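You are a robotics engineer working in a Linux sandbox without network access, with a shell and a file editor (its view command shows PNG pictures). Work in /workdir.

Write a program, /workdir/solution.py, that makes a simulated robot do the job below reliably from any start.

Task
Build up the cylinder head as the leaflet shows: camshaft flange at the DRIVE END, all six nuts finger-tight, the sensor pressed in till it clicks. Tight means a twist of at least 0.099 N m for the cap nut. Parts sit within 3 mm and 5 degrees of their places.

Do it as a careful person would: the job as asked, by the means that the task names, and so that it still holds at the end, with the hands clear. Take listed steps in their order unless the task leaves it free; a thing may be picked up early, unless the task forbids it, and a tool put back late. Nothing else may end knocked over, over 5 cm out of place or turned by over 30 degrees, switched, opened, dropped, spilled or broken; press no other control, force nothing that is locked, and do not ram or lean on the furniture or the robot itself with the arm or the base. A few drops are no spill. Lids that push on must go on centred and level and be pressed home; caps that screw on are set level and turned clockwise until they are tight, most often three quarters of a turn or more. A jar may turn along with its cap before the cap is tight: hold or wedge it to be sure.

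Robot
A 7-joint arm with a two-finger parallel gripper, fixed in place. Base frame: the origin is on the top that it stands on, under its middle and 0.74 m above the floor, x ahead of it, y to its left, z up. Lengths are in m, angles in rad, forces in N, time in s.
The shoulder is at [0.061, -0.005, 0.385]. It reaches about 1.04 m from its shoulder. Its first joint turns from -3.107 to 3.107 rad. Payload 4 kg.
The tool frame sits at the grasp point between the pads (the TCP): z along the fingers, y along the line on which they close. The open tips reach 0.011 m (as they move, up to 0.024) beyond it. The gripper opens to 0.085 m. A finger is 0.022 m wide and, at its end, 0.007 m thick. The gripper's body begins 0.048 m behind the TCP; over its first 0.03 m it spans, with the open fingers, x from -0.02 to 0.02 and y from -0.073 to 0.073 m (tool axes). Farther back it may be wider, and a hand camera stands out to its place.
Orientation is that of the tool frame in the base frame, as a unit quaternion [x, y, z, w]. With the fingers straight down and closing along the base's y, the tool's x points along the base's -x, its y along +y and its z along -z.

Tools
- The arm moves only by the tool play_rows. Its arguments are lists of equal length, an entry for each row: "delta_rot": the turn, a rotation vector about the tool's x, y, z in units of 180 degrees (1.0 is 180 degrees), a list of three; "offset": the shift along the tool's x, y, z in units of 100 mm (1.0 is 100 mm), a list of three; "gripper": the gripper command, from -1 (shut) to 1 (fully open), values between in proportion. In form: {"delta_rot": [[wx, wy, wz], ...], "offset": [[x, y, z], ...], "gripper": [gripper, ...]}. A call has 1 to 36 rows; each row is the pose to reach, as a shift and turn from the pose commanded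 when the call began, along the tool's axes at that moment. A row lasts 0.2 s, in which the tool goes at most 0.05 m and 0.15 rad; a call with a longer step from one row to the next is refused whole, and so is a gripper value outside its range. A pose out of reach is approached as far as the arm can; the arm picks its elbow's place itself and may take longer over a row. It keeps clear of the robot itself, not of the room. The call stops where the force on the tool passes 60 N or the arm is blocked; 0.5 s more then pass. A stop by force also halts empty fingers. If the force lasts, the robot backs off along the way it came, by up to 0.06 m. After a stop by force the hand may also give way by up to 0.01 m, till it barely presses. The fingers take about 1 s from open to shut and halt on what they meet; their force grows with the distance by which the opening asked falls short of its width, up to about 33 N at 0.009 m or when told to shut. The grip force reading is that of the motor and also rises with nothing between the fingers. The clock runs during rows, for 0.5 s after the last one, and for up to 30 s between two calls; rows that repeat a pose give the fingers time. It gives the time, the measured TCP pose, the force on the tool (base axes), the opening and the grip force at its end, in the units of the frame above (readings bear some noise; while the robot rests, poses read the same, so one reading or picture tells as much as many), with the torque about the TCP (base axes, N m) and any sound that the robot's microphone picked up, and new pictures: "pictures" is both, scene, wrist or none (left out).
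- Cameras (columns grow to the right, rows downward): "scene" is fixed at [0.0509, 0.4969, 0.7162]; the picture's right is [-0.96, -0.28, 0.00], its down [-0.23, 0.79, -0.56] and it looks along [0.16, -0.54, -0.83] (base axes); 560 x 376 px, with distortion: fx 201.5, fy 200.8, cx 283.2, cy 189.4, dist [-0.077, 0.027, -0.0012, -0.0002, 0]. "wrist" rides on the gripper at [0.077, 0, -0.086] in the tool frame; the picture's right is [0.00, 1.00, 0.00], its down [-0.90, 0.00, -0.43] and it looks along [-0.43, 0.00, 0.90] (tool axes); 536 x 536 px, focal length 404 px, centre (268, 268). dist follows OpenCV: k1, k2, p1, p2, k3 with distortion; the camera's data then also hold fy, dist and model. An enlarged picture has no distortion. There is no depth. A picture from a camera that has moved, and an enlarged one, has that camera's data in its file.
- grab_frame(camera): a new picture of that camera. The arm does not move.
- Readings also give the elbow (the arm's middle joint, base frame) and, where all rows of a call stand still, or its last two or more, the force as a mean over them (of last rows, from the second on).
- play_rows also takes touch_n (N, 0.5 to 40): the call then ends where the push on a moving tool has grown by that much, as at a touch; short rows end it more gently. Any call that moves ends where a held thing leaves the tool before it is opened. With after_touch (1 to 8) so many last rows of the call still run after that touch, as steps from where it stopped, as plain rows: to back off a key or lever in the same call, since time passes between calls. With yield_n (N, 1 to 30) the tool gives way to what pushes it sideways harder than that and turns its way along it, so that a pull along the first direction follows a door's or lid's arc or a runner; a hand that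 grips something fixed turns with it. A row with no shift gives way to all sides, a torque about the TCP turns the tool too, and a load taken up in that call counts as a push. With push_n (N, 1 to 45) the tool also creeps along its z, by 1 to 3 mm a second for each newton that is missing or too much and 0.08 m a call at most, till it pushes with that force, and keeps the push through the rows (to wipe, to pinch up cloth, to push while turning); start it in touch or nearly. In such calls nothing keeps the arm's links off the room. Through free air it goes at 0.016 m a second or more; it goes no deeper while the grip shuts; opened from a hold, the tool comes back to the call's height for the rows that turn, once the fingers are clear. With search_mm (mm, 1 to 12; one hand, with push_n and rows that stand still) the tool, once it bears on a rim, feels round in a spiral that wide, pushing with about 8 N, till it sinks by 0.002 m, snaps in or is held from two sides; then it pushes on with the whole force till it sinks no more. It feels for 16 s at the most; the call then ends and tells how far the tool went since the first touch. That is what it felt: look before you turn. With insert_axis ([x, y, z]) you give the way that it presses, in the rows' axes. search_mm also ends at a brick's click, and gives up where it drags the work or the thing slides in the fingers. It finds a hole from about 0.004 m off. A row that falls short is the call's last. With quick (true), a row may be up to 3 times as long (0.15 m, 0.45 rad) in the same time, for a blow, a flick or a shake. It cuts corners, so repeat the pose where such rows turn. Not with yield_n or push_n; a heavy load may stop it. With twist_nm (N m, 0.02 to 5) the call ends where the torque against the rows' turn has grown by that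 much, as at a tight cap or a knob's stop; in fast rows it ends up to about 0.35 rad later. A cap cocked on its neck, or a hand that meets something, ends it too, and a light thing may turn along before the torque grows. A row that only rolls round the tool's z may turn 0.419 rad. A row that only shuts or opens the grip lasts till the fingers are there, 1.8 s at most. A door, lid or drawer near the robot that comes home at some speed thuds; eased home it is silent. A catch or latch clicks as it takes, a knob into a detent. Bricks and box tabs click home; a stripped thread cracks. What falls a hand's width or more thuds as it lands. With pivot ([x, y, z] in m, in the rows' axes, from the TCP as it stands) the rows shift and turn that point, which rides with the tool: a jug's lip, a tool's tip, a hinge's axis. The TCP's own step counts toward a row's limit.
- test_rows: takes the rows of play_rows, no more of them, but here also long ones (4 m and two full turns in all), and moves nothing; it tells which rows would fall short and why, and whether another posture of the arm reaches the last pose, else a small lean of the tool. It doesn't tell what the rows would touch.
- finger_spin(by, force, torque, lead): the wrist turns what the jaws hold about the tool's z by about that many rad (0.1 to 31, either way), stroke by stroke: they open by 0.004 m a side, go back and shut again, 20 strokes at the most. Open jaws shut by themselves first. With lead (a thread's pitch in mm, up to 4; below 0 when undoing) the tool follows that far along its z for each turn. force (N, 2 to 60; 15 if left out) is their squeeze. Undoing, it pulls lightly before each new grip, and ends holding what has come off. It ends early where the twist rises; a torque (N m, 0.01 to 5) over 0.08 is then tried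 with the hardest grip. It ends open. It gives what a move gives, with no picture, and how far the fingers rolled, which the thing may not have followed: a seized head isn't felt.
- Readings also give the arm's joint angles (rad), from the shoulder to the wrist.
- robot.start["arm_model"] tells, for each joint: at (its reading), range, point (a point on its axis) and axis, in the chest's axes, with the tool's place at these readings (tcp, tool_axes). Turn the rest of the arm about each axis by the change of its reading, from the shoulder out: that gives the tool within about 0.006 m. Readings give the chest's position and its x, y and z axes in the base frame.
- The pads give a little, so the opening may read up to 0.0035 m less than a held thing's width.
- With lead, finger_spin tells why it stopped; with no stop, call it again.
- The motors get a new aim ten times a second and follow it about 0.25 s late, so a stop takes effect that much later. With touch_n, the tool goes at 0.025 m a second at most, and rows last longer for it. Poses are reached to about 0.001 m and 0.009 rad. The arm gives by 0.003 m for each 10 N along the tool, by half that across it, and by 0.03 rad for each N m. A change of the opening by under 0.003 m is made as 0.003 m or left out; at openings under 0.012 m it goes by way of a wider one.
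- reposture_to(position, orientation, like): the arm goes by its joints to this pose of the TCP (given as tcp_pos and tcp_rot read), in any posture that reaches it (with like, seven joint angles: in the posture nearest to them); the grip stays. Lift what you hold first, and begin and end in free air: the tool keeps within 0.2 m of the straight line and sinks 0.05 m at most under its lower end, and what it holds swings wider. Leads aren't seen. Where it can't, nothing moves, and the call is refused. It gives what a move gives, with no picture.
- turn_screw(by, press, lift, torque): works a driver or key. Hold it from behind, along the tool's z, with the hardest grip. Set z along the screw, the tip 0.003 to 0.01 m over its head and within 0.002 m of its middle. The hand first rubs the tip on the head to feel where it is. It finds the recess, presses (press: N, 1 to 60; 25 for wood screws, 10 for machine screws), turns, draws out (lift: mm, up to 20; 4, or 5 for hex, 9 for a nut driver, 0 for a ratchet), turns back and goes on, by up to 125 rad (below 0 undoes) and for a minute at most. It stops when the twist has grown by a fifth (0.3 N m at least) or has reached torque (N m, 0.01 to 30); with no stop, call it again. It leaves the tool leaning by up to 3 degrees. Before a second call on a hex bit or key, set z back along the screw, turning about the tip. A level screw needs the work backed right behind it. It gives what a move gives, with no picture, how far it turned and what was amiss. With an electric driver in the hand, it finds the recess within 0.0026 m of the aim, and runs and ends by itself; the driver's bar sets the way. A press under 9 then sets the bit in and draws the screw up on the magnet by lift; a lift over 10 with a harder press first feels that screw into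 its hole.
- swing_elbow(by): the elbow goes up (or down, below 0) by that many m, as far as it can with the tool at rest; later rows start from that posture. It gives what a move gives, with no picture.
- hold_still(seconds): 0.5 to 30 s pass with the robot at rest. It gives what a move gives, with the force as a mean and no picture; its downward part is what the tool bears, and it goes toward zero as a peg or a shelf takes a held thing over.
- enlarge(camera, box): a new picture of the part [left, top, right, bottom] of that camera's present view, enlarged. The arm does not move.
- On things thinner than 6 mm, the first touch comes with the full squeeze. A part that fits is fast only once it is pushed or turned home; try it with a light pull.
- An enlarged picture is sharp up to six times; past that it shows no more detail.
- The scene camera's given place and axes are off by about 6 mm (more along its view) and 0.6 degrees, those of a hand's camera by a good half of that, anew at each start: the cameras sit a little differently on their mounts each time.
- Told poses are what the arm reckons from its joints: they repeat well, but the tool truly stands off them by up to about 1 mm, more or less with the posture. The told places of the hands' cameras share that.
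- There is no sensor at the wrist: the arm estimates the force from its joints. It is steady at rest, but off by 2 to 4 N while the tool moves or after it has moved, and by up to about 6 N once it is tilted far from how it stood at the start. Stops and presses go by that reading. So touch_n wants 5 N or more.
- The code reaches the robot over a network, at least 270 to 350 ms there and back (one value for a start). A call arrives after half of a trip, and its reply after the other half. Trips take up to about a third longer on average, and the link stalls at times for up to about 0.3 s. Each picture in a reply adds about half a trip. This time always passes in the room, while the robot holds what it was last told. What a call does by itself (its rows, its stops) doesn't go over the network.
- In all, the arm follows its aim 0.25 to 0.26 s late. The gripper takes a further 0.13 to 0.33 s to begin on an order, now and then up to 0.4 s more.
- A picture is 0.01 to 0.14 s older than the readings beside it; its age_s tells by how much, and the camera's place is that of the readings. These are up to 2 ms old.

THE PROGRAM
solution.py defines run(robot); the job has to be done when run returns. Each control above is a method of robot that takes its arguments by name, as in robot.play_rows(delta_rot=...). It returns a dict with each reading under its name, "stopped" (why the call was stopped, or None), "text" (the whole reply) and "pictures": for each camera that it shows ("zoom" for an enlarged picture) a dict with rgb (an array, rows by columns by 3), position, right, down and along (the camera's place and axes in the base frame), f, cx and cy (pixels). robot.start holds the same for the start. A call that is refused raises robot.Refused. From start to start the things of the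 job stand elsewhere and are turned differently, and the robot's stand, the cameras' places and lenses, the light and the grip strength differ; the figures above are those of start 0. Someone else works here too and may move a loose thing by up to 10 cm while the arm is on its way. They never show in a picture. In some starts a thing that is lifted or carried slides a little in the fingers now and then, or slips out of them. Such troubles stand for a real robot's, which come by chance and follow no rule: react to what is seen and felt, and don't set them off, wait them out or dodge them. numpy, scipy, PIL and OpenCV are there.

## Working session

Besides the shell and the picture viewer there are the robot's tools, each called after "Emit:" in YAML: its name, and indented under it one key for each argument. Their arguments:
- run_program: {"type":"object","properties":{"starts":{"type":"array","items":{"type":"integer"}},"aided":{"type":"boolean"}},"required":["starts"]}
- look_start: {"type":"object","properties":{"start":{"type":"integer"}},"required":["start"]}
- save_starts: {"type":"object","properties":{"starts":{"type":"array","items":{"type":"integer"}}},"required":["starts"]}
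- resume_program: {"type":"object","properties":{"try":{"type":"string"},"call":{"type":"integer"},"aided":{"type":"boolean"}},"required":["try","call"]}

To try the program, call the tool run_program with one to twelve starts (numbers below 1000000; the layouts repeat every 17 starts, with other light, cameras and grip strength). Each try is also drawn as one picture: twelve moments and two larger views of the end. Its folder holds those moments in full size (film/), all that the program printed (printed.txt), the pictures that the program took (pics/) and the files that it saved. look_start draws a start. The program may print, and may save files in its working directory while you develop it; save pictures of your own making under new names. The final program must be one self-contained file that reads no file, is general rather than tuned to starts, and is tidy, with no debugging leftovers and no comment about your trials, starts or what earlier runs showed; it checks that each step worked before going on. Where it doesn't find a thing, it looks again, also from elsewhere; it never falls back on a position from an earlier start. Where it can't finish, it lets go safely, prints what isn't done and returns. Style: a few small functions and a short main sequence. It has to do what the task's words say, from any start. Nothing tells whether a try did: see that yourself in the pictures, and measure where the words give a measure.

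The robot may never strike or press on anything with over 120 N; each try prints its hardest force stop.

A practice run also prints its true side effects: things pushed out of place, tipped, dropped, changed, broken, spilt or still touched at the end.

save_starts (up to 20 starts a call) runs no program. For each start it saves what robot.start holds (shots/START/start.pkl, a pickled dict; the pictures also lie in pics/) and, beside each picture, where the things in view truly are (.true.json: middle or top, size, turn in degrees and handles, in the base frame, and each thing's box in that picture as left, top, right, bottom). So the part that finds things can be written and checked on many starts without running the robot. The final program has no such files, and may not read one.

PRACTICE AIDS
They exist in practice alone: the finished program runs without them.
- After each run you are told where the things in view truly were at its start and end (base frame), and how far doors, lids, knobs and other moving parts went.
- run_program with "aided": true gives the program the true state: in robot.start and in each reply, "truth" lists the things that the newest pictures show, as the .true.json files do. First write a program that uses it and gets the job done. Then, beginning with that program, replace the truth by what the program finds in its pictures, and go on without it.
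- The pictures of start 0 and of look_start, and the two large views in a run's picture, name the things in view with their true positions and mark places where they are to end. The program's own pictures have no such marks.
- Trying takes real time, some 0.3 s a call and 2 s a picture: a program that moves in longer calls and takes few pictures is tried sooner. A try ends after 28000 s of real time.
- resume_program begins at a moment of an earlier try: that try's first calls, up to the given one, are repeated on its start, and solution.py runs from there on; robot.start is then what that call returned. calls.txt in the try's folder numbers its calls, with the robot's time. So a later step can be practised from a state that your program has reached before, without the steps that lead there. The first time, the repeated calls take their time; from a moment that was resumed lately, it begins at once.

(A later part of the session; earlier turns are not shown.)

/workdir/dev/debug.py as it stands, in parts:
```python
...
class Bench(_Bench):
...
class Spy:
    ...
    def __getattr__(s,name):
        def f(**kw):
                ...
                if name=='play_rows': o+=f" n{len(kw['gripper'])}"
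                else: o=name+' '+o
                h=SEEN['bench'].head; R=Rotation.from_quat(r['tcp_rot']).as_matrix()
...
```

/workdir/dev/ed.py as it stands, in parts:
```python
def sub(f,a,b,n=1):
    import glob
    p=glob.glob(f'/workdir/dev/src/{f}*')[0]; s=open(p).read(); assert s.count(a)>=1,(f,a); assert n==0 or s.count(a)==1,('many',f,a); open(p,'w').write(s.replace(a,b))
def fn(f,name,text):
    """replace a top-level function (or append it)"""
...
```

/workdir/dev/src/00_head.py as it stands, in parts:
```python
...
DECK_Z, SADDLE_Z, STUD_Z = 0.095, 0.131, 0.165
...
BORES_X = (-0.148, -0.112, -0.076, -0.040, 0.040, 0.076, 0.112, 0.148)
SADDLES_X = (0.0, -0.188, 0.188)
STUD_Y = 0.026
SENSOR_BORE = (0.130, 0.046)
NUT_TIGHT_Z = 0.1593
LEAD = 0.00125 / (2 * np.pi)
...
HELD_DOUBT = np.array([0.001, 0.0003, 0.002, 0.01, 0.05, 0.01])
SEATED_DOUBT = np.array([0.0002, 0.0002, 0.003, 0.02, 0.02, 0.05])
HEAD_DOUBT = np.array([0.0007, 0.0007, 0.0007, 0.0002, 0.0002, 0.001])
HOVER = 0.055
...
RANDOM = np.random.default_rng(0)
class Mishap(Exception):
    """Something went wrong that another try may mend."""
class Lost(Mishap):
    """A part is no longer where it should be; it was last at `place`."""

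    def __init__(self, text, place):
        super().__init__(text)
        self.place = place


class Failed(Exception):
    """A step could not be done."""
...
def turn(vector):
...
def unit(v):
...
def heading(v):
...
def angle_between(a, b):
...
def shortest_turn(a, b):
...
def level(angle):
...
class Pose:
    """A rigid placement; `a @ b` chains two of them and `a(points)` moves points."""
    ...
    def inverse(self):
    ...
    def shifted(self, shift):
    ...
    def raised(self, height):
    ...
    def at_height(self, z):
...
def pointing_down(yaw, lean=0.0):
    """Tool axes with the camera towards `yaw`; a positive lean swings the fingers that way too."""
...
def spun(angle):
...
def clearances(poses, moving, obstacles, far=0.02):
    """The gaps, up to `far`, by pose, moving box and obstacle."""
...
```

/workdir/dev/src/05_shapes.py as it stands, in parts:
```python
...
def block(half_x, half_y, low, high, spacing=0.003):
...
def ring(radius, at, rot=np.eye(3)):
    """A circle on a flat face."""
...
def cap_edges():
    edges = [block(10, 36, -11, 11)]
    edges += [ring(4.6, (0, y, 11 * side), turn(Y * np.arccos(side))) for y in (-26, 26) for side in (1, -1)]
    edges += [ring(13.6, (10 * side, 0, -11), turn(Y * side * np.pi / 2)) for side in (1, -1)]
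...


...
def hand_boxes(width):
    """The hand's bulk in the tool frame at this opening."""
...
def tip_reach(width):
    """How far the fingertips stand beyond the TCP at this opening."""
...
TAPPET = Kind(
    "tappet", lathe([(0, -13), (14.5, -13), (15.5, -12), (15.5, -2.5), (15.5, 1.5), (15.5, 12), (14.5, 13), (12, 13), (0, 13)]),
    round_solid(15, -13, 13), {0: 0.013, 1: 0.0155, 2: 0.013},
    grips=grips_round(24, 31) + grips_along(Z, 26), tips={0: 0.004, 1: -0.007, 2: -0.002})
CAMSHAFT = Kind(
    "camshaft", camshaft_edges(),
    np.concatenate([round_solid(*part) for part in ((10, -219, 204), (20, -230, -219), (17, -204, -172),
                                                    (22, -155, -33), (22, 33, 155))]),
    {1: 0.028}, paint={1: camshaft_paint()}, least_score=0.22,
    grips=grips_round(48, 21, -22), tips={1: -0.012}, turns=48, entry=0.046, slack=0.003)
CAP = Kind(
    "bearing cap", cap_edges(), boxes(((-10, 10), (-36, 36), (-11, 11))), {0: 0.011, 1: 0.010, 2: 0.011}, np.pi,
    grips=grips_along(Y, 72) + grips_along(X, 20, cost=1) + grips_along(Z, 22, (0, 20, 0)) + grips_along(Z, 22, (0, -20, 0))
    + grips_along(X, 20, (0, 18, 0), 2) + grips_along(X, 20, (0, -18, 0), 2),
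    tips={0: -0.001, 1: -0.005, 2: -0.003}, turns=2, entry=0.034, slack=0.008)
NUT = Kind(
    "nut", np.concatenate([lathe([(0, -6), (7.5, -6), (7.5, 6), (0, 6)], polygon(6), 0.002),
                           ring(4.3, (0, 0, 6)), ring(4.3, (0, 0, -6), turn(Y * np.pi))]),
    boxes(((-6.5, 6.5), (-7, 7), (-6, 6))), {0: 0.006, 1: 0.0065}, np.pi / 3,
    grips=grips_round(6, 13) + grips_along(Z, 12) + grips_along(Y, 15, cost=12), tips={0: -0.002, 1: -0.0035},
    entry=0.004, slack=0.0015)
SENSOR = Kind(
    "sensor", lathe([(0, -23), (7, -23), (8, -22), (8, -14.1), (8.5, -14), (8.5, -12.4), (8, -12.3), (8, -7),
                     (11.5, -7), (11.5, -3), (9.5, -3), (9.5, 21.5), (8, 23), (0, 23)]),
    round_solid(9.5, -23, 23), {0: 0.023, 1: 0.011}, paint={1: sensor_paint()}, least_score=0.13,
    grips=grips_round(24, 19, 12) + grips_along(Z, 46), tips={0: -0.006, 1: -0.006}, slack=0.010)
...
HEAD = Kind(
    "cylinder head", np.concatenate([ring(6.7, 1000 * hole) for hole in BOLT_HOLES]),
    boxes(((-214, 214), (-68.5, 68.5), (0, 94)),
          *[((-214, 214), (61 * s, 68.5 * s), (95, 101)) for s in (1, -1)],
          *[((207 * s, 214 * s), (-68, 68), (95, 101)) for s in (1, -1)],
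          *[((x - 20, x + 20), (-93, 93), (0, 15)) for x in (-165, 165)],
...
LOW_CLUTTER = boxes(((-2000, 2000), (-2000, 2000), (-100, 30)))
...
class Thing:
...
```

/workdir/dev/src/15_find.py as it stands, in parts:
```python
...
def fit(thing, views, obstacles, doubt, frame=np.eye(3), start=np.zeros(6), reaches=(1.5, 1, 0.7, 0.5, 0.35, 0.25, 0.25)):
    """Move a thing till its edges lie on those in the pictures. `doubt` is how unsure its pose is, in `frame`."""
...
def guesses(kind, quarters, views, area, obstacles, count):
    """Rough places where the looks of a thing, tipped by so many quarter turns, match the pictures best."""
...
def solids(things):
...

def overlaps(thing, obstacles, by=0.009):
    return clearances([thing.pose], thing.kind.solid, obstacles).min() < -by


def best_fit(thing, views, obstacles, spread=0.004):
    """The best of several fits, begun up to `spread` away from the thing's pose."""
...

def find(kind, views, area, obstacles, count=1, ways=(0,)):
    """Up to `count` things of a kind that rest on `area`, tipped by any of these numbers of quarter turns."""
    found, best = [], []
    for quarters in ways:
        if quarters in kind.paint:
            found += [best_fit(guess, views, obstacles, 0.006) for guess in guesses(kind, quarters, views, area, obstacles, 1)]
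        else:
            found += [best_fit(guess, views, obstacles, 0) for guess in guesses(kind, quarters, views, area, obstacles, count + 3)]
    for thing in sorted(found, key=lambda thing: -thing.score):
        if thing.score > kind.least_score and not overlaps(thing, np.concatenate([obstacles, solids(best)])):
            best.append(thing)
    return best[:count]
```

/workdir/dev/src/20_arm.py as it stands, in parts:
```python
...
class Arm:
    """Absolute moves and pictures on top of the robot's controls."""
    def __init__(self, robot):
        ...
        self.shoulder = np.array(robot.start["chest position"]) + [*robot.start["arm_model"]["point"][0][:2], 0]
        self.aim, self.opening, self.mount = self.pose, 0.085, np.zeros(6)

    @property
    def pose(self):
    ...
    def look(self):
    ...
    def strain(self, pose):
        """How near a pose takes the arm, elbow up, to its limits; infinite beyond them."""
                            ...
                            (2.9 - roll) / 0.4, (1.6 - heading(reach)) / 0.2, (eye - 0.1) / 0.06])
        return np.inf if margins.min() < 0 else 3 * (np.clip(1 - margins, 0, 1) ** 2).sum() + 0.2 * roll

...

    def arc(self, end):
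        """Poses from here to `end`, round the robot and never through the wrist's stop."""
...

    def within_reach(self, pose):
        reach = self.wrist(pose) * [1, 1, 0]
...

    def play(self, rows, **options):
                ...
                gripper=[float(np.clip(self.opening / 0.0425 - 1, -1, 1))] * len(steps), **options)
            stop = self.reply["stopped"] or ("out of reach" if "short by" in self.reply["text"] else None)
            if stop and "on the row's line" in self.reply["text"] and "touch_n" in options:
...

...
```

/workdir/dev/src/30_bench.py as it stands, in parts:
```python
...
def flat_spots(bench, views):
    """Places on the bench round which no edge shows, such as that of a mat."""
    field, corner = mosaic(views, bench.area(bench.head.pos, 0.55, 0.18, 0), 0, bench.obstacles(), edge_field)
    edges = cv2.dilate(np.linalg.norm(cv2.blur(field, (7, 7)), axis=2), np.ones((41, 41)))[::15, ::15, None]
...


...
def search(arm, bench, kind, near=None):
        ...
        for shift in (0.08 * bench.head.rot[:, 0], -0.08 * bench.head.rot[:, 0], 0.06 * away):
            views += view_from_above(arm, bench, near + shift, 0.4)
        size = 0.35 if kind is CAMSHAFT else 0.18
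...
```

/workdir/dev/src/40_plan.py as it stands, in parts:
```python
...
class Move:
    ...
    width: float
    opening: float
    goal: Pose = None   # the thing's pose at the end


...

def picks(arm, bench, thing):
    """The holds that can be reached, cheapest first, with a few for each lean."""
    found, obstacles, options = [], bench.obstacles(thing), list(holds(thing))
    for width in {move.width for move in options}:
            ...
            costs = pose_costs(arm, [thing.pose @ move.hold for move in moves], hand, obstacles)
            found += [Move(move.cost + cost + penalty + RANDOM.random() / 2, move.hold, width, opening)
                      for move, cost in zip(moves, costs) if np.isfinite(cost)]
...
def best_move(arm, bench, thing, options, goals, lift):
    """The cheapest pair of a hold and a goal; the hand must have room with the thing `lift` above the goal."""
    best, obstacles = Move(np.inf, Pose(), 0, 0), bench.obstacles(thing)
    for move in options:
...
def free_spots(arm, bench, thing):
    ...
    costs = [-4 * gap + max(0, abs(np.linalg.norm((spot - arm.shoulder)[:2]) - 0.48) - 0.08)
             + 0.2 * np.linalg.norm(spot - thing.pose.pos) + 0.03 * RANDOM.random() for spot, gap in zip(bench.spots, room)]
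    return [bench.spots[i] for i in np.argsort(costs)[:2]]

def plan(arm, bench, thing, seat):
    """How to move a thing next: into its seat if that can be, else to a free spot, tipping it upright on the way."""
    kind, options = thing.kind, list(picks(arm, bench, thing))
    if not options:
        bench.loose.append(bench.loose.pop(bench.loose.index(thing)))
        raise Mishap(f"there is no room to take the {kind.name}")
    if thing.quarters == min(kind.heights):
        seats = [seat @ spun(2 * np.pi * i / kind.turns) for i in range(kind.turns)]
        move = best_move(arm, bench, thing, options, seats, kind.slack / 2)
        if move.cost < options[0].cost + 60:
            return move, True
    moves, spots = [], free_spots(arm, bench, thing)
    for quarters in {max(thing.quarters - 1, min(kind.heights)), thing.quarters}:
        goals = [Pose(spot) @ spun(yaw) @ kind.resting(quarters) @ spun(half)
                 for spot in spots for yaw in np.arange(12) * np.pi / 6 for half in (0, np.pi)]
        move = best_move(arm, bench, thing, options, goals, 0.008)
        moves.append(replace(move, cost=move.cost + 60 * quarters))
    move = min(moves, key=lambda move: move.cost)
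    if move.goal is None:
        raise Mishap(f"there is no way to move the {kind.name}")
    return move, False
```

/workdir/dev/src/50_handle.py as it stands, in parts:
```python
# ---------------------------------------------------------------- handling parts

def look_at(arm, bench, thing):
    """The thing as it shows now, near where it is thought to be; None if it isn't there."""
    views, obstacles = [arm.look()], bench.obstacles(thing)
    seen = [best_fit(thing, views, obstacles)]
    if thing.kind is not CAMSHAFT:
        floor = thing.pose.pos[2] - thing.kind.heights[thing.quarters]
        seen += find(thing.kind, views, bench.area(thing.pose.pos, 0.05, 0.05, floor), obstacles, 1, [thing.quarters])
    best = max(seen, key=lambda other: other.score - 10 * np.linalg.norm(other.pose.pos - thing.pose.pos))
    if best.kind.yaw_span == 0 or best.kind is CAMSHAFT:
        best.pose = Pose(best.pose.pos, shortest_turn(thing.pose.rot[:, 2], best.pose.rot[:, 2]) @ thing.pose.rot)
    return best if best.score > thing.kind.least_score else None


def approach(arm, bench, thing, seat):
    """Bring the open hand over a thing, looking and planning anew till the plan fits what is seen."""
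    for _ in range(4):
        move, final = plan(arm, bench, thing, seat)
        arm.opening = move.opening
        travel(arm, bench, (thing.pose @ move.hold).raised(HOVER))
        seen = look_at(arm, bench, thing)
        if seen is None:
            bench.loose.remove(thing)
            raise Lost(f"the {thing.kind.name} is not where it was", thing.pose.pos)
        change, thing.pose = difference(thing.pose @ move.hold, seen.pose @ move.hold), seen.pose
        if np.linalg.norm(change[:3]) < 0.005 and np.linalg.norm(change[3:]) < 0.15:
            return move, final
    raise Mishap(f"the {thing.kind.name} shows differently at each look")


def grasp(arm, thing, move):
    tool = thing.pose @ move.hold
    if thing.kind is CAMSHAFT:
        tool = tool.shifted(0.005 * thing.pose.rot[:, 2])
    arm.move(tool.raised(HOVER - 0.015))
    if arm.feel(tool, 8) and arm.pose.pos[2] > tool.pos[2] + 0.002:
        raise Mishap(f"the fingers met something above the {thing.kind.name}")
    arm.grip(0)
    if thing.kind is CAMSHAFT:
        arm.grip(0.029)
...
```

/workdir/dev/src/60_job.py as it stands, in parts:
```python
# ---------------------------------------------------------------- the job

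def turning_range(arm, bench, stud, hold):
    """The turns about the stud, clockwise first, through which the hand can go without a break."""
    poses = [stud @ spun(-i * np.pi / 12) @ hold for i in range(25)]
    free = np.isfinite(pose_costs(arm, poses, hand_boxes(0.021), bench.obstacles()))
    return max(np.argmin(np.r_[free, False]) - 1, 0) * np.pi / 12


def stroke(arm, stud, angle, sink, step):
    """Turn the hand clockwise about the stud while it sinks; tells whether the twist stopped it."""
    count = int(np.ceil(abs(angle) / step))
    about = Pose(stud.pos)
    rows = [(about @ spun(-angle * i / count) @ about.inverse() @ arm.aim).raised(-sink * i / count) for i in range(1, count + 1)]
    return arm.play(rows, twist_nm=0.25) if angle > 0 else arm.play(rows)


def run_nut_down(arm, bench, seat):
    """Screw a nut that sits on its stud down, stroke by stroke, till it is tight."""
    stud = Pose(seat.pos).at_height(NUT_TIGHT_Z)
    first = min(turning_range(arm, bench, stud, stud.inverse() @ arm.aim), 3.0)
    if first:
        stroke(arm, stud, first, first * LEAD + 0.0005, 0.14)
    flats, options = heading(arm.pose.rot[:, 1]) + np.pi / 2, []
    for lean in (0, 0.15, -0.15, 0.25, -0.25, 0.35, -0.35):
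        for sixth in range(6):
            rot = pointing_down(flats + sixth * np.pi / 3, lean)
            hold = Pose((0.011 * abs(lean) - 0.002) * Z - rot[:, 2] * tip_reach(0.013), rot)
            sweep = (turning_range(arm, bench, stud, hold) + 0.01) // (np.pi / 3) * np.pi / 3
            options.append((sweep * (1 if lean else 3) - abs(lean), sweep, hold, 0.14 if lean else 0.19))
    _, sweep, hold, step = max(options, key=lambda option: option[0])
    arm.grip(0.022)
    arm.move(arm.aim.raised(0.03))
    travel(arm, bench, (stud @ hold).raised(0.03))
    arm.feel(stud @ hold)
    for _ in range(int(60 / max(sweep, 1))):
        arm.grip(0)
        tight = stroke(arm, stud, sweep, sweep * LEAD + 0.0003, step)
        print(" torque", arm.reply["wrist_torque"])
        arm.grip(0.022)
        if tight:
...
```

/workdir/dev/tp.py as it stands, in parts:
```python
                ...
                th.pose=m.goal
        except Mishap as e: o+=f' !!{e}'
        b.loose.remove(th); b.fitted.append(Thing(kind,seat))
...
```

```bash
cd /workdir && python3 - <<'EOF'
import sys; sys.path.insert(0,'/workdir/dev')
from ed import *
sub('05','edges = [block(10, 36, -11, 11)]','edges = [block(9.7, 35.7, -11, 10.6)]')
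sub('05','ring(4.6, (0, y, 11 * side)','ring(5, (0, y, 11 * side)')
fn('15','overlaps','''
def overlaps(thing, obstacles):
    return clearances([thing.pose], thing.kind.solid, obstacles).min() < -0.006
''')
fn('15','find','''
def find(kind, views, area, obstacles, count=1, ways=(0,)):
    """Up to `count` things of a kind that rest on `area`, tipped by any of these numbers of quarter turns."""
    found, best = [], []
    for quarters in ways:
        painted = quarters in kind.paint
        for guess in guesses(kind, quarters, views, area, obstacles, 3 if painted else count + 3):
            thing = best_fit(guess, views, obstacles, 0.006 * painted)
            found.append((thing.score + 0.15 * painted * guess.score, thing))
    for _, thing in sorted(found, key=lambda pair: -pair[0]):
        if thing.score > kind.least_score and not overlaps(thing, np.concatenate([obstacles, solids(best)])):
            best.append(thing)
    return best[:count]
''')
sub('20','''        self.aim, self.opening, self.mount = self.pose, 0.085, np.zeros(6)
''','''        self.aim, self.opening, self.mount = self.pose, 0.085, np.zeros(6)
        self.clicked = False
''')
sub('20','''            stop = self.reply["stopped"] or''','''            self.clicked |= "snap" in self.reply["text"] or "click" in self.reply["text"]
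            stop = self.reply["stopped"] or''')
sub('20','''        return np.inf if margins.min() < 0 else 3 * (np.clip(1 - margins, 0, 1) ** 2).sum() + 0.2 * roll''',
'''        return np.inf if margins.min() < 0 else 3 * (np.clip(1 - margins, 0, 1) ** 2).sum() + 0.2 * roll + 8 * hand[1, 2] ** 2''')
s=open('/workdir/dev/src/20_arm.py').read()
a=s.index('    def arc('); b=s.index('    def within_reach')
s=s[:a]+'''    def arc(self, end, via=(), step=0.047):
        """Poses from here to `end`, round the robot or over evenly spaced points, and never through the wrist's stop."""
        a, b = self.polar(self.aim), self.polar(end)
        a[5] -= 2 * np.pi * round((a[5] - self.reply["joint angles"][6]) / (2 * np.pi))
        places = np.array([a, *[self.polar(Pose(point, end.rot)) for point in via], b]).T[:2]
        for count in itertools.count(int(abs(b[5] - a[5]) / 0.15) + 1):
            track = np.linspace(a, b, count + 1).T
            track[:2] = [np.interp(np.linspace(0, len(via) + 1, count + 1), range(len(via) + 2), c) for c in places]
            poses = [self.from_polar(c) for c in track.T]
            if all(row_length(p, q, step) < 1 for p, q in zip(poses, poses[1:])):
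                return [self.aim] + [self.within_reach(pose) for pose in poses[1:-1]] + [end]

'''+s[b:]
open('/workdir/dev/src/20_arm.py','w').write(s)
fn('30','travel','''
def route(arm, bench, end):
    """Points on a way to `end` that keeps beside the head, where a dropped part is easily taken again."""
    start, end = bench.head.inverse()([arm.aim.pos, end]) * [1, 1, 0]
    ways = [[start, end]] + [[start, *corner, [end[0], y, 0], end] for y in (-0.12, 0.12)
                             for corner in ([], [[0.27 * np.sign(start[0]), y, 0]])]
    ways = [np.vstack([np.linspace(a, b, int(np.linalg.norm(b - a) / 0.02) + 1, endpoint=False)
                       for a, b in zip(way, way[1:])]) for way in map(np.array, ways)]

    def cost(points):
        over_head = (np.abs(points[:, :2]) < [0.23, 0.085]).all(axis=1)
        at_robot = np.linalg.norm((bench.head(points) - arm.shoulder)[:, :2], axis=1) < 0.27
        return (1 + 5 * over_head + 6 * at_robot).sum()

    return bench.head(min(ways, key=cost))[1:]


def travel(arm, bench, goal, load=None, step=0.047):
    """Go over to the goal no higher than the things on the way ask; `load` is the bulk of what the hand holds."""
    moving, obstacles = hand_boxes(arm.width), np.concatenate([bench.obstacles(), LOW_CLUTTER])
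    if load is None:
        path = arm.arc(goal)
    else:
        path, moving = arm.arc(goal, route(arm, bench, goal.pos), step), np.concatenate([moving, load])
        path[1:-1] = [pose.at_height(0) for pose in path[1:-1]]
    levels, needed = np.arange(0.4, 0.04, -0.01), []
    for pose in path:
        free = clearances([pose.at_height(z) for z in levels], moving, obstacles).min(axis=(1, 2)) > 0.014
        needed.append(max(pose.pos[2], levels[max(np.argmin(np.r_[free, False]) - 1, 0)]))
    arm.move(*[pose.at_height(max(needed[max(i - 1, 0):i + 2])) for i, pose in enumerate(path)], goal, step=step)
    arm.raise_elbow()
''')
sub('30','bench.area(bench.head.pos, 0.55, 0.18, 0)','bench.area(bench.head([0, -0.04, 0]), 0.52, 0.13, 0)')
sub('30','''            views += view_from_above(arm, bench, near + shift, 0.4)''','''            views += view_from_above(arm, bench, near + shift, 0.42 if kind is CAMSHAFT else 0.34)''')

fn('40','holds','''
def loose_grips(thing):
    """Grips from all round, for just moving a thing that lies too cramped for a proper one."""
    corners = thing.kind.edges[:, 0]
    axes = [thing.pose.rot.T @ level(yaw) for yaw in np.arange(24) * np.pi / 12]
    return [(axis, 0.002 * np.ceil(np.ptp(corners @ axis) / 0.002), np.zeros(3), 20) for axis in axes]


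def holds(thing, grips):
    """All ways to lay the fingers on a thing with these grips, as it lies."""
    kind, pose, upward = thing.kind, thing.pose, thing.upward
    leans = np.radians([0, 8, -8, 15, -15, 22, -22, 30, -30, 45, -45, 60, -60])
    for axis, width, point, cost in grips:
        across = pose.rot @ axis
        if abs(across[2]) > 0.55 or width > 0.078:
            continue
        down = unit(across * (across @ upward) - upward)
        upright = np.c_[np.cross(across, down), across, down]
        for lean, aside in [(0, 0)] if kind is CAMSHAFT else itertools.product(leans, (0, 0.005, -0.005)):
            rot = upright @ turn(Y * lean)
            corner = [-0.011 * np.clip(lean / (np.pi / 4), -1, 1), 0, tip_reach(width)]
            tool = Pose(pose(point) + upright @ [aside, 0, -kind.tips[thing.quarters]] - rot @ corner, rot)
            yield Move(cost + 8 * (abs(lean) + abs(across[2])) + 1000 * abs(aside), pose.inverse() @ tool, width,
                       exact=grips is kind.grips)
''')
sub('40','''    opening: float
    goal: Pose = None   # the thing's pose at the end
''','''    opening: float = 0.085
    exact: bool = True  # whether the thing will sit squarely between the pads
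    goal: Pose = None   # the thing's pose at the end
''')
sub('40','def picks(arm, bench, thing):','def picks(arm, bench, thing, grips):')
sub('40','list(holds(thing))','list(holds(thing, grips))')
sub('40','Move(move.cost + cost + penalty + RANDOM.random() / 2, move.hold, width, opening)','replace(move, cost=move.cost + cost + penalty + RANDOM.random() / 2, opening=opening)')
sub('40','Move(np.inf, Pose(), 0, 0)','Move(np.inf, Pose(), 0)')
sub('40','''             + 0.2 * np.linalg.norm(spot - thing.pose.pos)''','''             + 0.4 * np.linalg.norm(spot - thing.pose.pos)''')
fn('40','plan','''
def plan(arm, bench, thing, seat):
    """How to move a thing next: into its seat if that can be, else to a free spot, tipping it upright on the way."""
    kind, options = thing.kind, list(picks(arm, bench, thing, thing.kind.grips))
    if options and thing.quarters == min(kind.heights):
        seats = [seat @ spun(2 * np.pi * i / kind.turns) for i in range(kind.turns)]
        move = best_move(arm, bench, thing, options, seats, kind.slack / 2)
        if move.cost < options[0].cost + 60:
            return move, True
    spots = free_spots(arm, bench, thing)
    if thing.quarters > min(kind.heights):
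        goals = [Pose(spot) @ spun(yaw) @ kind.resting(thing.quarters - 1) @ spun(half)
                 for spot in spots for yaw in np.arange(12) * np.pi / 6 for half in (0, np.pi)]
        move = best_move(arm, bench, thing, options, goals, 0.008)
        if move.cost < 45:
            return move, False
    if kind is not CAMSHAFT and not (options and options[0].cost < 20):
        options += picks(arm, bench, thing, loose_grips(thing))
    return shift_move(arm, bench, thing, options, spots), False


def shift_move(arm, bench, thing, options, spots):
    """The best way to put a thing on one of the spots, the same side up."""
    resting = Pose(Z * thing.kind.heights[thing.quarters], shortest_turn(thing.upward, Z) @ thing.pose.rot)
    goals = [Pose(spot) @ spun(yaw) @ resting for spot in spots for yaw in np.arange(12) * np.pi / 6]
    move = best_move(arm, bench, thing, options, goals, 0.008)
    if move.goal is None:
        raise Lost(f"there is no room to take the {thing.kind.name}", thing)
    return move
''')
sub('00','''    """A part is no longer where it should be; it was last at `place`."""

    def __init__(self, text, place):
        super().__init__(text)
        self.place = place
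''','''    """A part has to be looked for; `thing` is how it was last known."""

    def __init__(self, text, thing):
        super().__init__(text)
        self.thing = thing
''')

open('/workdir/dev/src/50_handle.py','w').write('''# ---------------------------------------------------------------- handling parts

def look_at(arm, bench, thing):
    """The thing as it shows now, near where it is thought to be."""
    views, obstacles = [arm.look()], bench.obstacles(thing)
    seen = [best_fit(thing, views, obstacles, 0.007 if thing.kind is CAMSHAFT else 0.004)]
    if thing.kind is not CAMSHAFT:
        floor = thing.pose.pos[2] - thing.kind.heights[thing.quarters]
        seen += find(thing.kind, views, bench.area(thing.pose.pos, 0.05, 0.05, floor), obstacles, 1, [thing.quarters])
    best = max(seen, key=lambda other: other.score - 4 * np.linalg.norm(other.pose.pos - thing.pose.pos))
    print(" look", thing.kind.name, [round(t.score, 2) for t in seen], (difference(thing.pose, best.pose) * 1000).round())
    if best.score < thing.kind.least_score:
        raise Lost(f"the {thing.kind.name} is not where it was", thing)
    if best.kind.yaw_span == 0:
        return Pose(best.pose.pos, shortest_turn(thing.pose.rot[:, 2], best.pose.rot[:, 2]) @ thing.pose.rot)
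    return best.pose


def approach(arm, bench, thing, seat):
    """Bring the open hand over a thing, looking and planning anew till the plan fits what is seen."""
    for _ in range(4):
        move, final = plan(arm, bench, thing, seat)
        print(" plan", thing.kind.name, f"q{thing.quarters} c{move.cost:.0f} w{move.width * 1000:.0f}", move.exact, final)
        arm.opening = move.opening
        planned = thing.pose @ move.hold
        travel(arm, bench, planned.raised(HOVER))
        thing.pose = look_at(arm, bench, thing)
        tool = thing.pose @ move.hold
        room = pose_costs(arm, [planned, tool], hand_boxes(move.opening), bench.obstacles(thing))
        if row_length(planned, tool, 0.006) < 1 and room[1] < room[0] + 10:
            return move, final
    raise Mishap(f"the {thing.kind.name} shows differently at each look")


def grasp(arm, thing, move):
    """Close the fingers on a thing; on the camshaft they find their place by feeling for a lobe."""
    along = thing.pose.rot[:, 2] * (thing.kind is CAMSHAFT)
    tool = (thing.pose @ move.hold).shifted(0.005 * along)
    arm.move(tool.raised(HOVER - 0.015))
    if arm.feel(tool, 8) and arm.pose.pos[2] > tool.pos[2] + 0.002:
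        raise Mishap(f"the fingers met something above the {thing.kind.name}")
    arm.grip(0)
    if thing.kind is CAMSHAFT:
        arm.grip(0.029)
        arm.feel(arm.aim.shifted(-0.014 * along), 5)
        arm.grip(0)
    if not -(0.0036 if move.exact else 0.3 * move.width) < arm.width - move.width < 0.002:
        arm.grip(move.opening)
        raise Mishap(f"the fingers did not close well on the {thing.kind.name}")
    move.width = min(move.width, arm.width + 0.001)


def carry(arm, bench, kind, move, goal):
    """Take the held thing to `goal`."""
    travel(arm, bench, goal @ move.hold, move.hold.inverse().carry(kind.solid), 0.025 if kind is CAMSHAFT else 0.047)
    if not holding(arm, move):
        raise Mishap(f"the {kind.name} has left the fingers")


def holding(arm, move):
    return arm.width > move.width - 0.005 and "left the tool" not in arm.reply["text"]


def correct_hold(arm, bench, kind, move, view):
    """See how the held thing really sits between the pads, for it may have slid."""
    tool = arm.pose
    for shifts, slides, pitches in (([0], (0, 3, 6), [0]), ((-6, -3, 0, 3, 6), (-3, 0, 3, 6), (-0.2, 0, 0.2))):
        starts = [np.r_[x / 1000 * X - slide / 1000 * tool.rot[2], pitch * Y]
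                  for x, slide, pitch in itertools.product(shifts, slides, pitches)]
        seen = max((fit(Thing(kind, tool @ move.hold.inverse()), [view], bench.obstacles(), HELD_DOUBT, tool.rot, start)
                    for start in starts), key=lambda thing: thing.score)
        print(" held", kind.name, round(seen.score, 2), (difference(move.hold.inverse(), tool.inverse() @ seen.pose) * 1000).round(1))
        if seen.score > kind.least_score + 0.08:
            break
    if seen.score < kind.least_score:
        raise Mishap(f"the {kind.name} sits badly in the fingers")
    move.hold = seen.pose.inverse() @ tool


def release(arm, move):
    arm.grip(min(move.width + 0.01, 0.085))
    arm.move(arm.aim.raised(HOVER))


def set_aside(arm, bench, kind, move):
    """Put the held thing down on the bench."""
    carry(arm, bench, kind, move, move.goal.raised(0.025))
    arm.feel((move.goal @ move.hold).raised(-0.004))
    bench.loose.insert(0, Thing(kind, arm.pose @ move.hold.inverse()))


def head_shift(bench, view):
    """How the head's pose, as this picture has it, differs from that of the survey."""
    return fit(Thing(HEAD, bench.head), [view], bench.obstacles(), HEAD_DOUBT).pose @ bench.head.inverse()


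def insert(arm, bench, kind, move):
    """Lower the held thing into its seat, feeling for the way in if need be."""
    carry(arm, bench, kind, move, move.goal.raised(kind.entry + 0.02))
    for attempt in range(3):
        view = arm.look()
        correct_hold(arm, bench, kind, move, view)
        tool = head_shift(bench, view) @ move.goal @ move.hold
        arm.move(tool.raised(kind.entry + 0.008))
        arm.feel(tool.raised(-0.003))
        if arm.pose.pos[2] > tool.pos[2] + kind.slack:
            arm.push(10, search_mm=4)
        print(" left", round(1000 * (arm.pose.pos[2] - tool.pos[2]), 1))
        if arm.pose.pos[2] < tool.pos[2] + kind.slack:
            return
        arm.move(arm.aim.at_height(tool.pos[2] + kind.entry + 0.02))
    raise Mishap(f"the {kind.name} does not go in")


def inspect(arm, bench, kind, seat, most=0.0018):
    """The seat as seen and the part's height above it. A part that sits askew or higher than `most` is loose again."""
    view, obstacles = arm.look(), bench.obstacles()
    seat = head_shift(bench, view) @ seat
    seen = max((fit(Thing(kind, seat.raised(height) @ spun(yaw)), [view], obstacles, SEATED_DOUBT)
                for height in np.arange(0, most, 0.0025) for yaw in {0, kind.yaw_span / 3, -kind.yaw_span / 3}),
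               key=lambda thing: thing.score)
    askew, height = best_fit(seen, [view], obstacles), seen.pose.pos[2] - seat.pos[2]
    print(" seated", kind.name, round(seen.score, 2), round(height * 1000, 1), round(askew.score, 2), (difference(seen.pose, askew.pose) * 1000).round(1))
    if seen.score > 0.75 * max(kind.least_score, askew.score) and height < most:
        return seat, height
    if askew.score < kind.least_score:
        raise Lost(f"the {kind.name} is not in its place", seen)
    bench.loose.insert(0, askew)
    raise Mishap(f"the {kind.name} is not home")


''')
open('/workdir/dev/src/55_finish.py','w').write('''# ---------------------------------------------------------------- nuts and sensor

def turning_range(arm, bench, stud, hold):
    """How far the hand can turn clockwise about a stud from this hold."""
    poses = [stud @ spun(-i * np.pi / 12) @ hold for i in range(25)]
    free = np.isfinite(pose_costs(arm, poses, hand_boxes(0.022), bench.obstacles()))
    return max(np.argmin(np.r_[free, False]) - 1, 0) * np.pi / 12


def stroke(arm, stud, angle, sink=0.0, **options):
    """Turn the hand clockwise about a stud, following its thread; tells whether something stopped it."""
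    count = int(np.ceil(abs(angle) / (0.18 if arm.aim.rot[2, 2] < -0.9999 else 0.14)))
    rows = [(stud @ spun(-angle * share) @ stud.inverse() @ arm.aim).raised(-(angle * LEAD + sink) * share)
            for share in np.arange(1, count + 1) / count]
    return arm.play(rows, **options)


def catch_thread(arm, bench, seat):
    """Give a nut that has just been set on its stud a first turn."""
    stroke(arm, seat, np.clip(turning_range(arm, bench, seat, seat.inverse() @ arm.aim), 0.1, 2.0), 0.0005)


def spanner_hold(arm, bench, stud):
    """The hold on a nut that allows the longest strokes, upright if that can be, and their length."""
    options = []
    for lean, yaw in itertools.product((0, 0.15, -0.15, 0.25, -0.25, 0.35, -0.35), np.arange(12) * np.pi / 6):
        rot = stud.rot.T @ pointing_down(yaw, lean)
        hold = Pose((0.011 * abs(lean) - 0.002) * Z - rot[:, 2] * tip_reach(0.013), rot)
        sweep = min((turning_range(arm, bench, stud, hold) - 0.1) // (np.pi / 3), 4) * np.pi / 3
        middle = arm.strain(stud @ spun(-sweep / 2) @ hold)
        options.append((sweep * (1 if lean else 3) - abs(lean) - 0.1 * middle, hold, sweep))
    return max(options, key=lambda option: option[0])[1:]


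def run_nut_down(arm, bench, stud):
    """Screw a nut down stroke by stroke; tells whether it got so tight that it forced the pads apart."""
    hold, sweep = spanner_hold(arm, bench, stud)
    start, widths, tight = stud @ hold, [], False
    arm.opening = 0.022
    travel(arm, bench, start.raised(0.03))
    for _ in range(int(60 / max(sweep, 1))):
        arm.move(start)
        arm.grip(0)
        widths.append(arm.width)
        if stroke(arm, stud, sweep, 0.0006, twist_nm=0.25):
            stroke(arm, stud, 0.12)
            tight = arm.width > min(widths) + 0.0004
        print(" torque", arm.reply["wrist_torque"], widths[-1], arm.width)
        arm.grip(0.022)
        if tight:
            break
        stroke(arm, stud, 0.3 - (heading(start.rot[:, 1]) - heading(arm.aim.rot[:, 1]) + 0.3) % (2 * np.pi) - 0.001)
    arm.move(arm.aim.raised(HOVER))
    return tight


def screw_down(arm, bench, seat):
    stud, _ = inspect(arm, bench, NUT, seat, 0.0101)
    for _ in range(3):
        tight = run_nut_down(arm, bench, stud)
        stud, height = inspect(arm, bench, NUT, seat, 0.0101)
        if tight and height < 0.0015:
            return
    raise Failed("a nut does not get tight")


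def press(arm, bench, spot, extra):
    """Press on a spot with the shut fingertips, with 45 N and then by `extra` metres more."""
    tools = [Pose(spot - rot[:, 2] * tip_reach(0), rot) for lean in (0, 0.15, -0.15, 0.3, -0.3)
             for rot in [pointing_down(yaw, lean) for yaw in np.arange(12) * np.pi / 6]]
    costs = pose_costs(arm, [tool.raised(0.012) for tool in tools], hand_boxes(0), bench.obstacles())
    tool = tools[np.argmin(costs + [30 * angle_between(tool.rot[:, 2], -Z) for tool in tools])]
    arm.grip(0)
    travel(arm, bench, tool.raised(0.025))
    arm.feel(tool.raised(-0.003))
    arm.push(45, 6)
    if extra:
        arm.play([arm.aim.raised(-extra)])
    arm.move(tool.raised(HOVER))
    arm.grip(0.06)


def press_home(arm, bench, seat):
    bore, _ = inspect(arm, bench, SENSOR, seat, 0.0076)
    for extra in (0, 0.002, 0.003):
        press(arm, bench, bore([0, 0, 0.023]), extra)
        bore, height = inspect(arm, bench, SENSOR, seat, 0.0076)
        if arm.clicked and height < 0.0018:
            return
    raise Failed("the sensor does not click home")


''')
open('/workdir/dev/src/60_job.py','w').write('''# ---------------------------------------------------------------- the job

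def next_part(arm, bench, kind):
    for _ in range(3):
        for thing in bench.loose:
            if thing.kind is kind:
                return thing
        search(arm, bench, kind)
    raise Failed(f"no {kind.name} is to be seen")


def move_part(arm, bench, kind, seat):
    """Take a part and leave it in its seat, or on the bench if it needs a new grip; tells whether it is in the seat."""
    thing = next_part(arm, bench, kind)
    move, final = approach(arm, bench, thing, seat.raised(0.008) if kind is NUT else seat)
    grasp(arm, thing, move)
    bench.loose.remove(thing)
    arm.clicked = False
    try:
        (insert if final else set_aside)(arm, bench, kind, move)
        if final and kind is NUT:
            catch_thread(arm, bench, seat)
    except Mishap as mishap:
        thing.pose = arm.pose @ move.hold.inverse()
        if holding(arm, move):
            print(f"{mishap}; putting it down")
            put_away(arm, bench, thing, move)
            final = False
        elif np.linalg.norm((thing.pose.pos - seat.pos)[:2]) > 0.015:
            raise Lost(f"the {kind.name} slipped out of the fingers", thing)
    release(arm, move)
    return final


def put_away(arm, bench, thing, move):
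    """Put a held thing back on the bench."""
    try:
        set_aside(arm, bench, thing.kind, shift_move(arm, bench, thing, [move], free_spots(arm, bench, thing)))
    except Mishap:
        thing.pose = arm.pose @ move.hold.inverse()
        if holding(arm, move):
            arm.feel(arm.aim.at_height(0))
            release(arm, move)
        raise Lost(f"the {thing.kind.name} was let go on the way", thing)


def fit_part(arm, bench, kind, seat):
    """Bring a part of this kind into the seat and fasten it, mending what goes wrong on the way."""
    lost = None
    for _ in range(16):
        try:
            if lost:
                search(arm, bench, kind, lost.pose.pos)
                lost = None
            if move_part(arm, bench, kind, seat):
                if kind is NUT:
                    screw_down(arm, bench, seat)
                elif kind is SENSOR:
                    press_home(arm, bench, seat)
                else:
                    inspect(arm, bench, kind, seat)
                bench.fitted.append(Thing(kind, seat))
                return
        except Mishap as mishap:
            print(f"{mishap}; trying again")
            lost = mishap.thing if isinstance(mishap, Lost) else lost
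            bench.loose = [thing for thing in bench.loose if thing is not lost]
            arm.raise_elbow()
            arm.play(straight(arm.aim, arm.aim.raised(HOVER)))
    raise Failed(f"the {kind.name} would not go into its place")


def steps():
    """The parts and their seats in the head's frame, in the leaflet's order."""
    yield from [(TAPPET, Pose([x, 0, DECK_Z - 0.003])) for x in BORES_X]
    yield CAMSHAFT, Pose([0, 0, SADDLE_Z], turn(Y * np.pi / 2))
    yield from [(CAP, Pose([x, 0, SADDLE_Z + 0.011])) for x in SADDLES_X]
    yield from [(NUT, Pose([x, y, NUT_TIGHT_Z])) for x in SADDLES_X for y in (-STUD_Y, STUD_Y)]
    yield SENSOR, Pose([*SENSOR_BORE, DECK_Z + 0.007])


def run(robot):
    arm, bench = Arm(robot), Bench()
    try:
        survey(arm, bench)
        for kind, seat in steps():
            fit_part(arm, bench, kind, bench.head @ seat)
    except (Failed, Mishap) as reason:
        left = Counter(kind.name for kind, _ in list(steps())[len(bench.fitted):])
        print(f"Stopped: {reason}. Not fitted: {dict(left)}")
    arm.play(straight(arm.aim, arm.aim.at_height(max(arm.aim.pos[2], 0.3))))
''')
s=open('/workdir/dev/debug.py').read()
s=s.replace("else: o=name+' '+o","else: o=name+' '+str(np.round(r['joint angles'],1).tolist())")
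open('/workdir/dev/debug.py','w').write(s)
EOF
sed -i 's/except Mishap as e: o+=/except Mishap as e: o+=/' dev/tp.py; dev/build.sh dev/none.py; (python3 dev/t.py 0 1 2 3 4 5 6 7 8 > /tmp/a.txt & python3 dev/t.py 9 10 11 12 13 14 15 16 > /tmp/b.txt; wait); cat /tmp/a.txt /tmp/b.txt | cut -c1-20 | tr '\n' ' '; python3 dev/tp.py 0 1 2 3 4 5 6 7 8 9 10 11 12 13 14 15 16 2>&1 | sed 's/ tap([0-9]>[08] c[0-9])//g; s/ nut([0-9]>[08] c[0-9])//g; s/ bea(0>0 c[0-9] w72)//g' | cut -c1-420
```

```text
1438 solution.py
0 [0, 0, 0, 0, 0] [' 1 [0, 0, 0, 0, 0] [' 2 [0, 0, 0, 0, 0] [' 3 [0, 0, 0, 0, 0] [' 4 [0, 0, 0, 0, 0] [' 5 [0, 0, 0, 0, 0] [' 6 [0, 0, 0, 0, 0] [' 7 [0, 0, 0, 0, 0] [' 8 [0, 0, 0, 0, 0] [' 9 [0, 0, 0, 0, 0] [' 10 [0, 0, 0, 0, 1] [ 11 [0, 0, 0, 0, 0] [ 12 [0, 0, 0, 0, 0] [ 13 [0, 0, 0, 0, 0] [ 14 [0, 0, 0, 0, 0] [ 15 [0, 0, 0, 0, 0] [ 16 [0, 0, 0, 1, 0] [ 0:(45>47 c16)(30>60 c11)(0>0 c1) cam(0>0 c10) nut(15>15 c6) sen(45>45 c35 w48)(30>60 c18 w19)(0>0 c4 w19) 7s
1: tap(22>22 c11) cam(30>0 c15 g5) bea(8>8 c4 w72) bea(22>22 c10 w72) nut(15>15 c8 g4) sen(37>45 c21 g2 w19)(0>0 c0 w19)(0>0 c1 w19)(30>60 c16 w19) 5s
2: tap(18>22 c12) tap(30>30 c18) cam(22>0 c13) bea(15>15 c12 w20) bea(15>15 c9 w72) bea(8>8 c9 g3 w72) sen !!there is no room to take the sensor 4s
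3: tap(45>45 c14)(30>60 c12)(0>0 c1) tap(22>22 c10) cam(0>0 c10) bea(7>8 c8 w20) sen(0>0 c0 w19)(0>0 c1 w19)(45>45 c15 w19)(0>0 c4 w19) 6s
4: cam(8>0 c11) nut(8>8 c6 g6) sen(22>22 c24 w46)(45>45 c16 w19)(0>0 c4 w19) 6s
5: tap(15>15 c9) cam(0>0 c10) bea(26>22 c13 w72) bea(7>8 c9 g5 w20) nut(15>15 c5) nut(22>22 c23 g0) sen(30>60 c24 g2 w19)(0>0 c4 w19) 5s
6: cam(8>0 c11) bea(15>15 c5 w72) bea(22>22 c9 w72) sen(45>45 c37 g4 w50)(45>45 c15 w19)(0>0 c4 w19) 5s
7: tap(22>22 c11) tap(8>8 c13 g2) tap(15>15 c13 g3) cam(0>0 c10) bea(45>45 c18 w20) bea(8>8 c7 w20) nut(30>30 c13) sen(47>45 c20 g4 w19)(0>0 c4 w19) 5s
8: tap(22>22 c9) cam(0>0 c10) bea(4>0 c1 w72) bea(30>30 c19 w20) bea(13>15 c10 g5 w20) nut(30>30 c12) sen(45>45 c20 w46)(45>45 c16 w19)(0>0 c4 w19) 5s
9: tap(17>22 c10) tap(15>15 c7) tap(8>8 c7 g3) cam(0>0 c10) bea(22>22 c7 w72) nut(0>0 c2 g5) sen(45>45 c20 g3 w46)(45>45 c17 w19)(0>0 c4 w19) 5s
10: tap(15>15 c8) tap(60>60 c23)(0>0 c1) tap(0>0 c11 g5) cam(0>0 c10) bea(15>15 c7 w72) bea(0>0 c7 w20) nut(30>30 c13) MISSING 4s
11: tap(30>61 c16)(30>60 c15)(0>0 c1) tap(15>15 c8) cam(0>0 c10) bea(30>30 c16 w20) bea(0>0 c7 w20) sen(0>0 c5 g3 w46)(30>60 c14 w19)(0>0 c4 w19) 6s
12: cam(15>0 c12) bea(13>8 c4 w72) bea(8>8 c4 w20)(0>0 c1 w72) bea(30>30 c14 w20) sen(45>45 c22 g5 w46)(30>60 c17 w19)(0>0 c4 w19) 5s
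13: tap(8>8 c12 g6) cam(0>0 c10) bea(15>15 c5 w72) bea(30>30 c9 w72) nut(15>15 c6) sen(8>8 c5 w19) 4s
14: tap(0>0 c4 g5) cam(0>0 c10) bea(0>0 c4 g2 w72) bea(30>30 c9 w72) nut(15>15 c8) sen(0>0 c0 w46)(45>45 c15 w19)(0>0 c4 w19) 5s
15: tap(15>15 c7) cam(15>0 c12) bea(22>22 c14 w20) bea(14>22 c7 w72) nut(15>15 c9) nut(0>0 c2 g5) sen(45>45 c40 w50)(45>45 c17 w19)(0>0 c4 w19) 5s
16: tap(22>22 c11) cam(0>0 c10) bea(15>15 c6 w72) bea(22>22 c9 w72) MISSING sen(47>45 c34 w48)(45>45 c16 w19)(0>0 c4 w19) 5s
```

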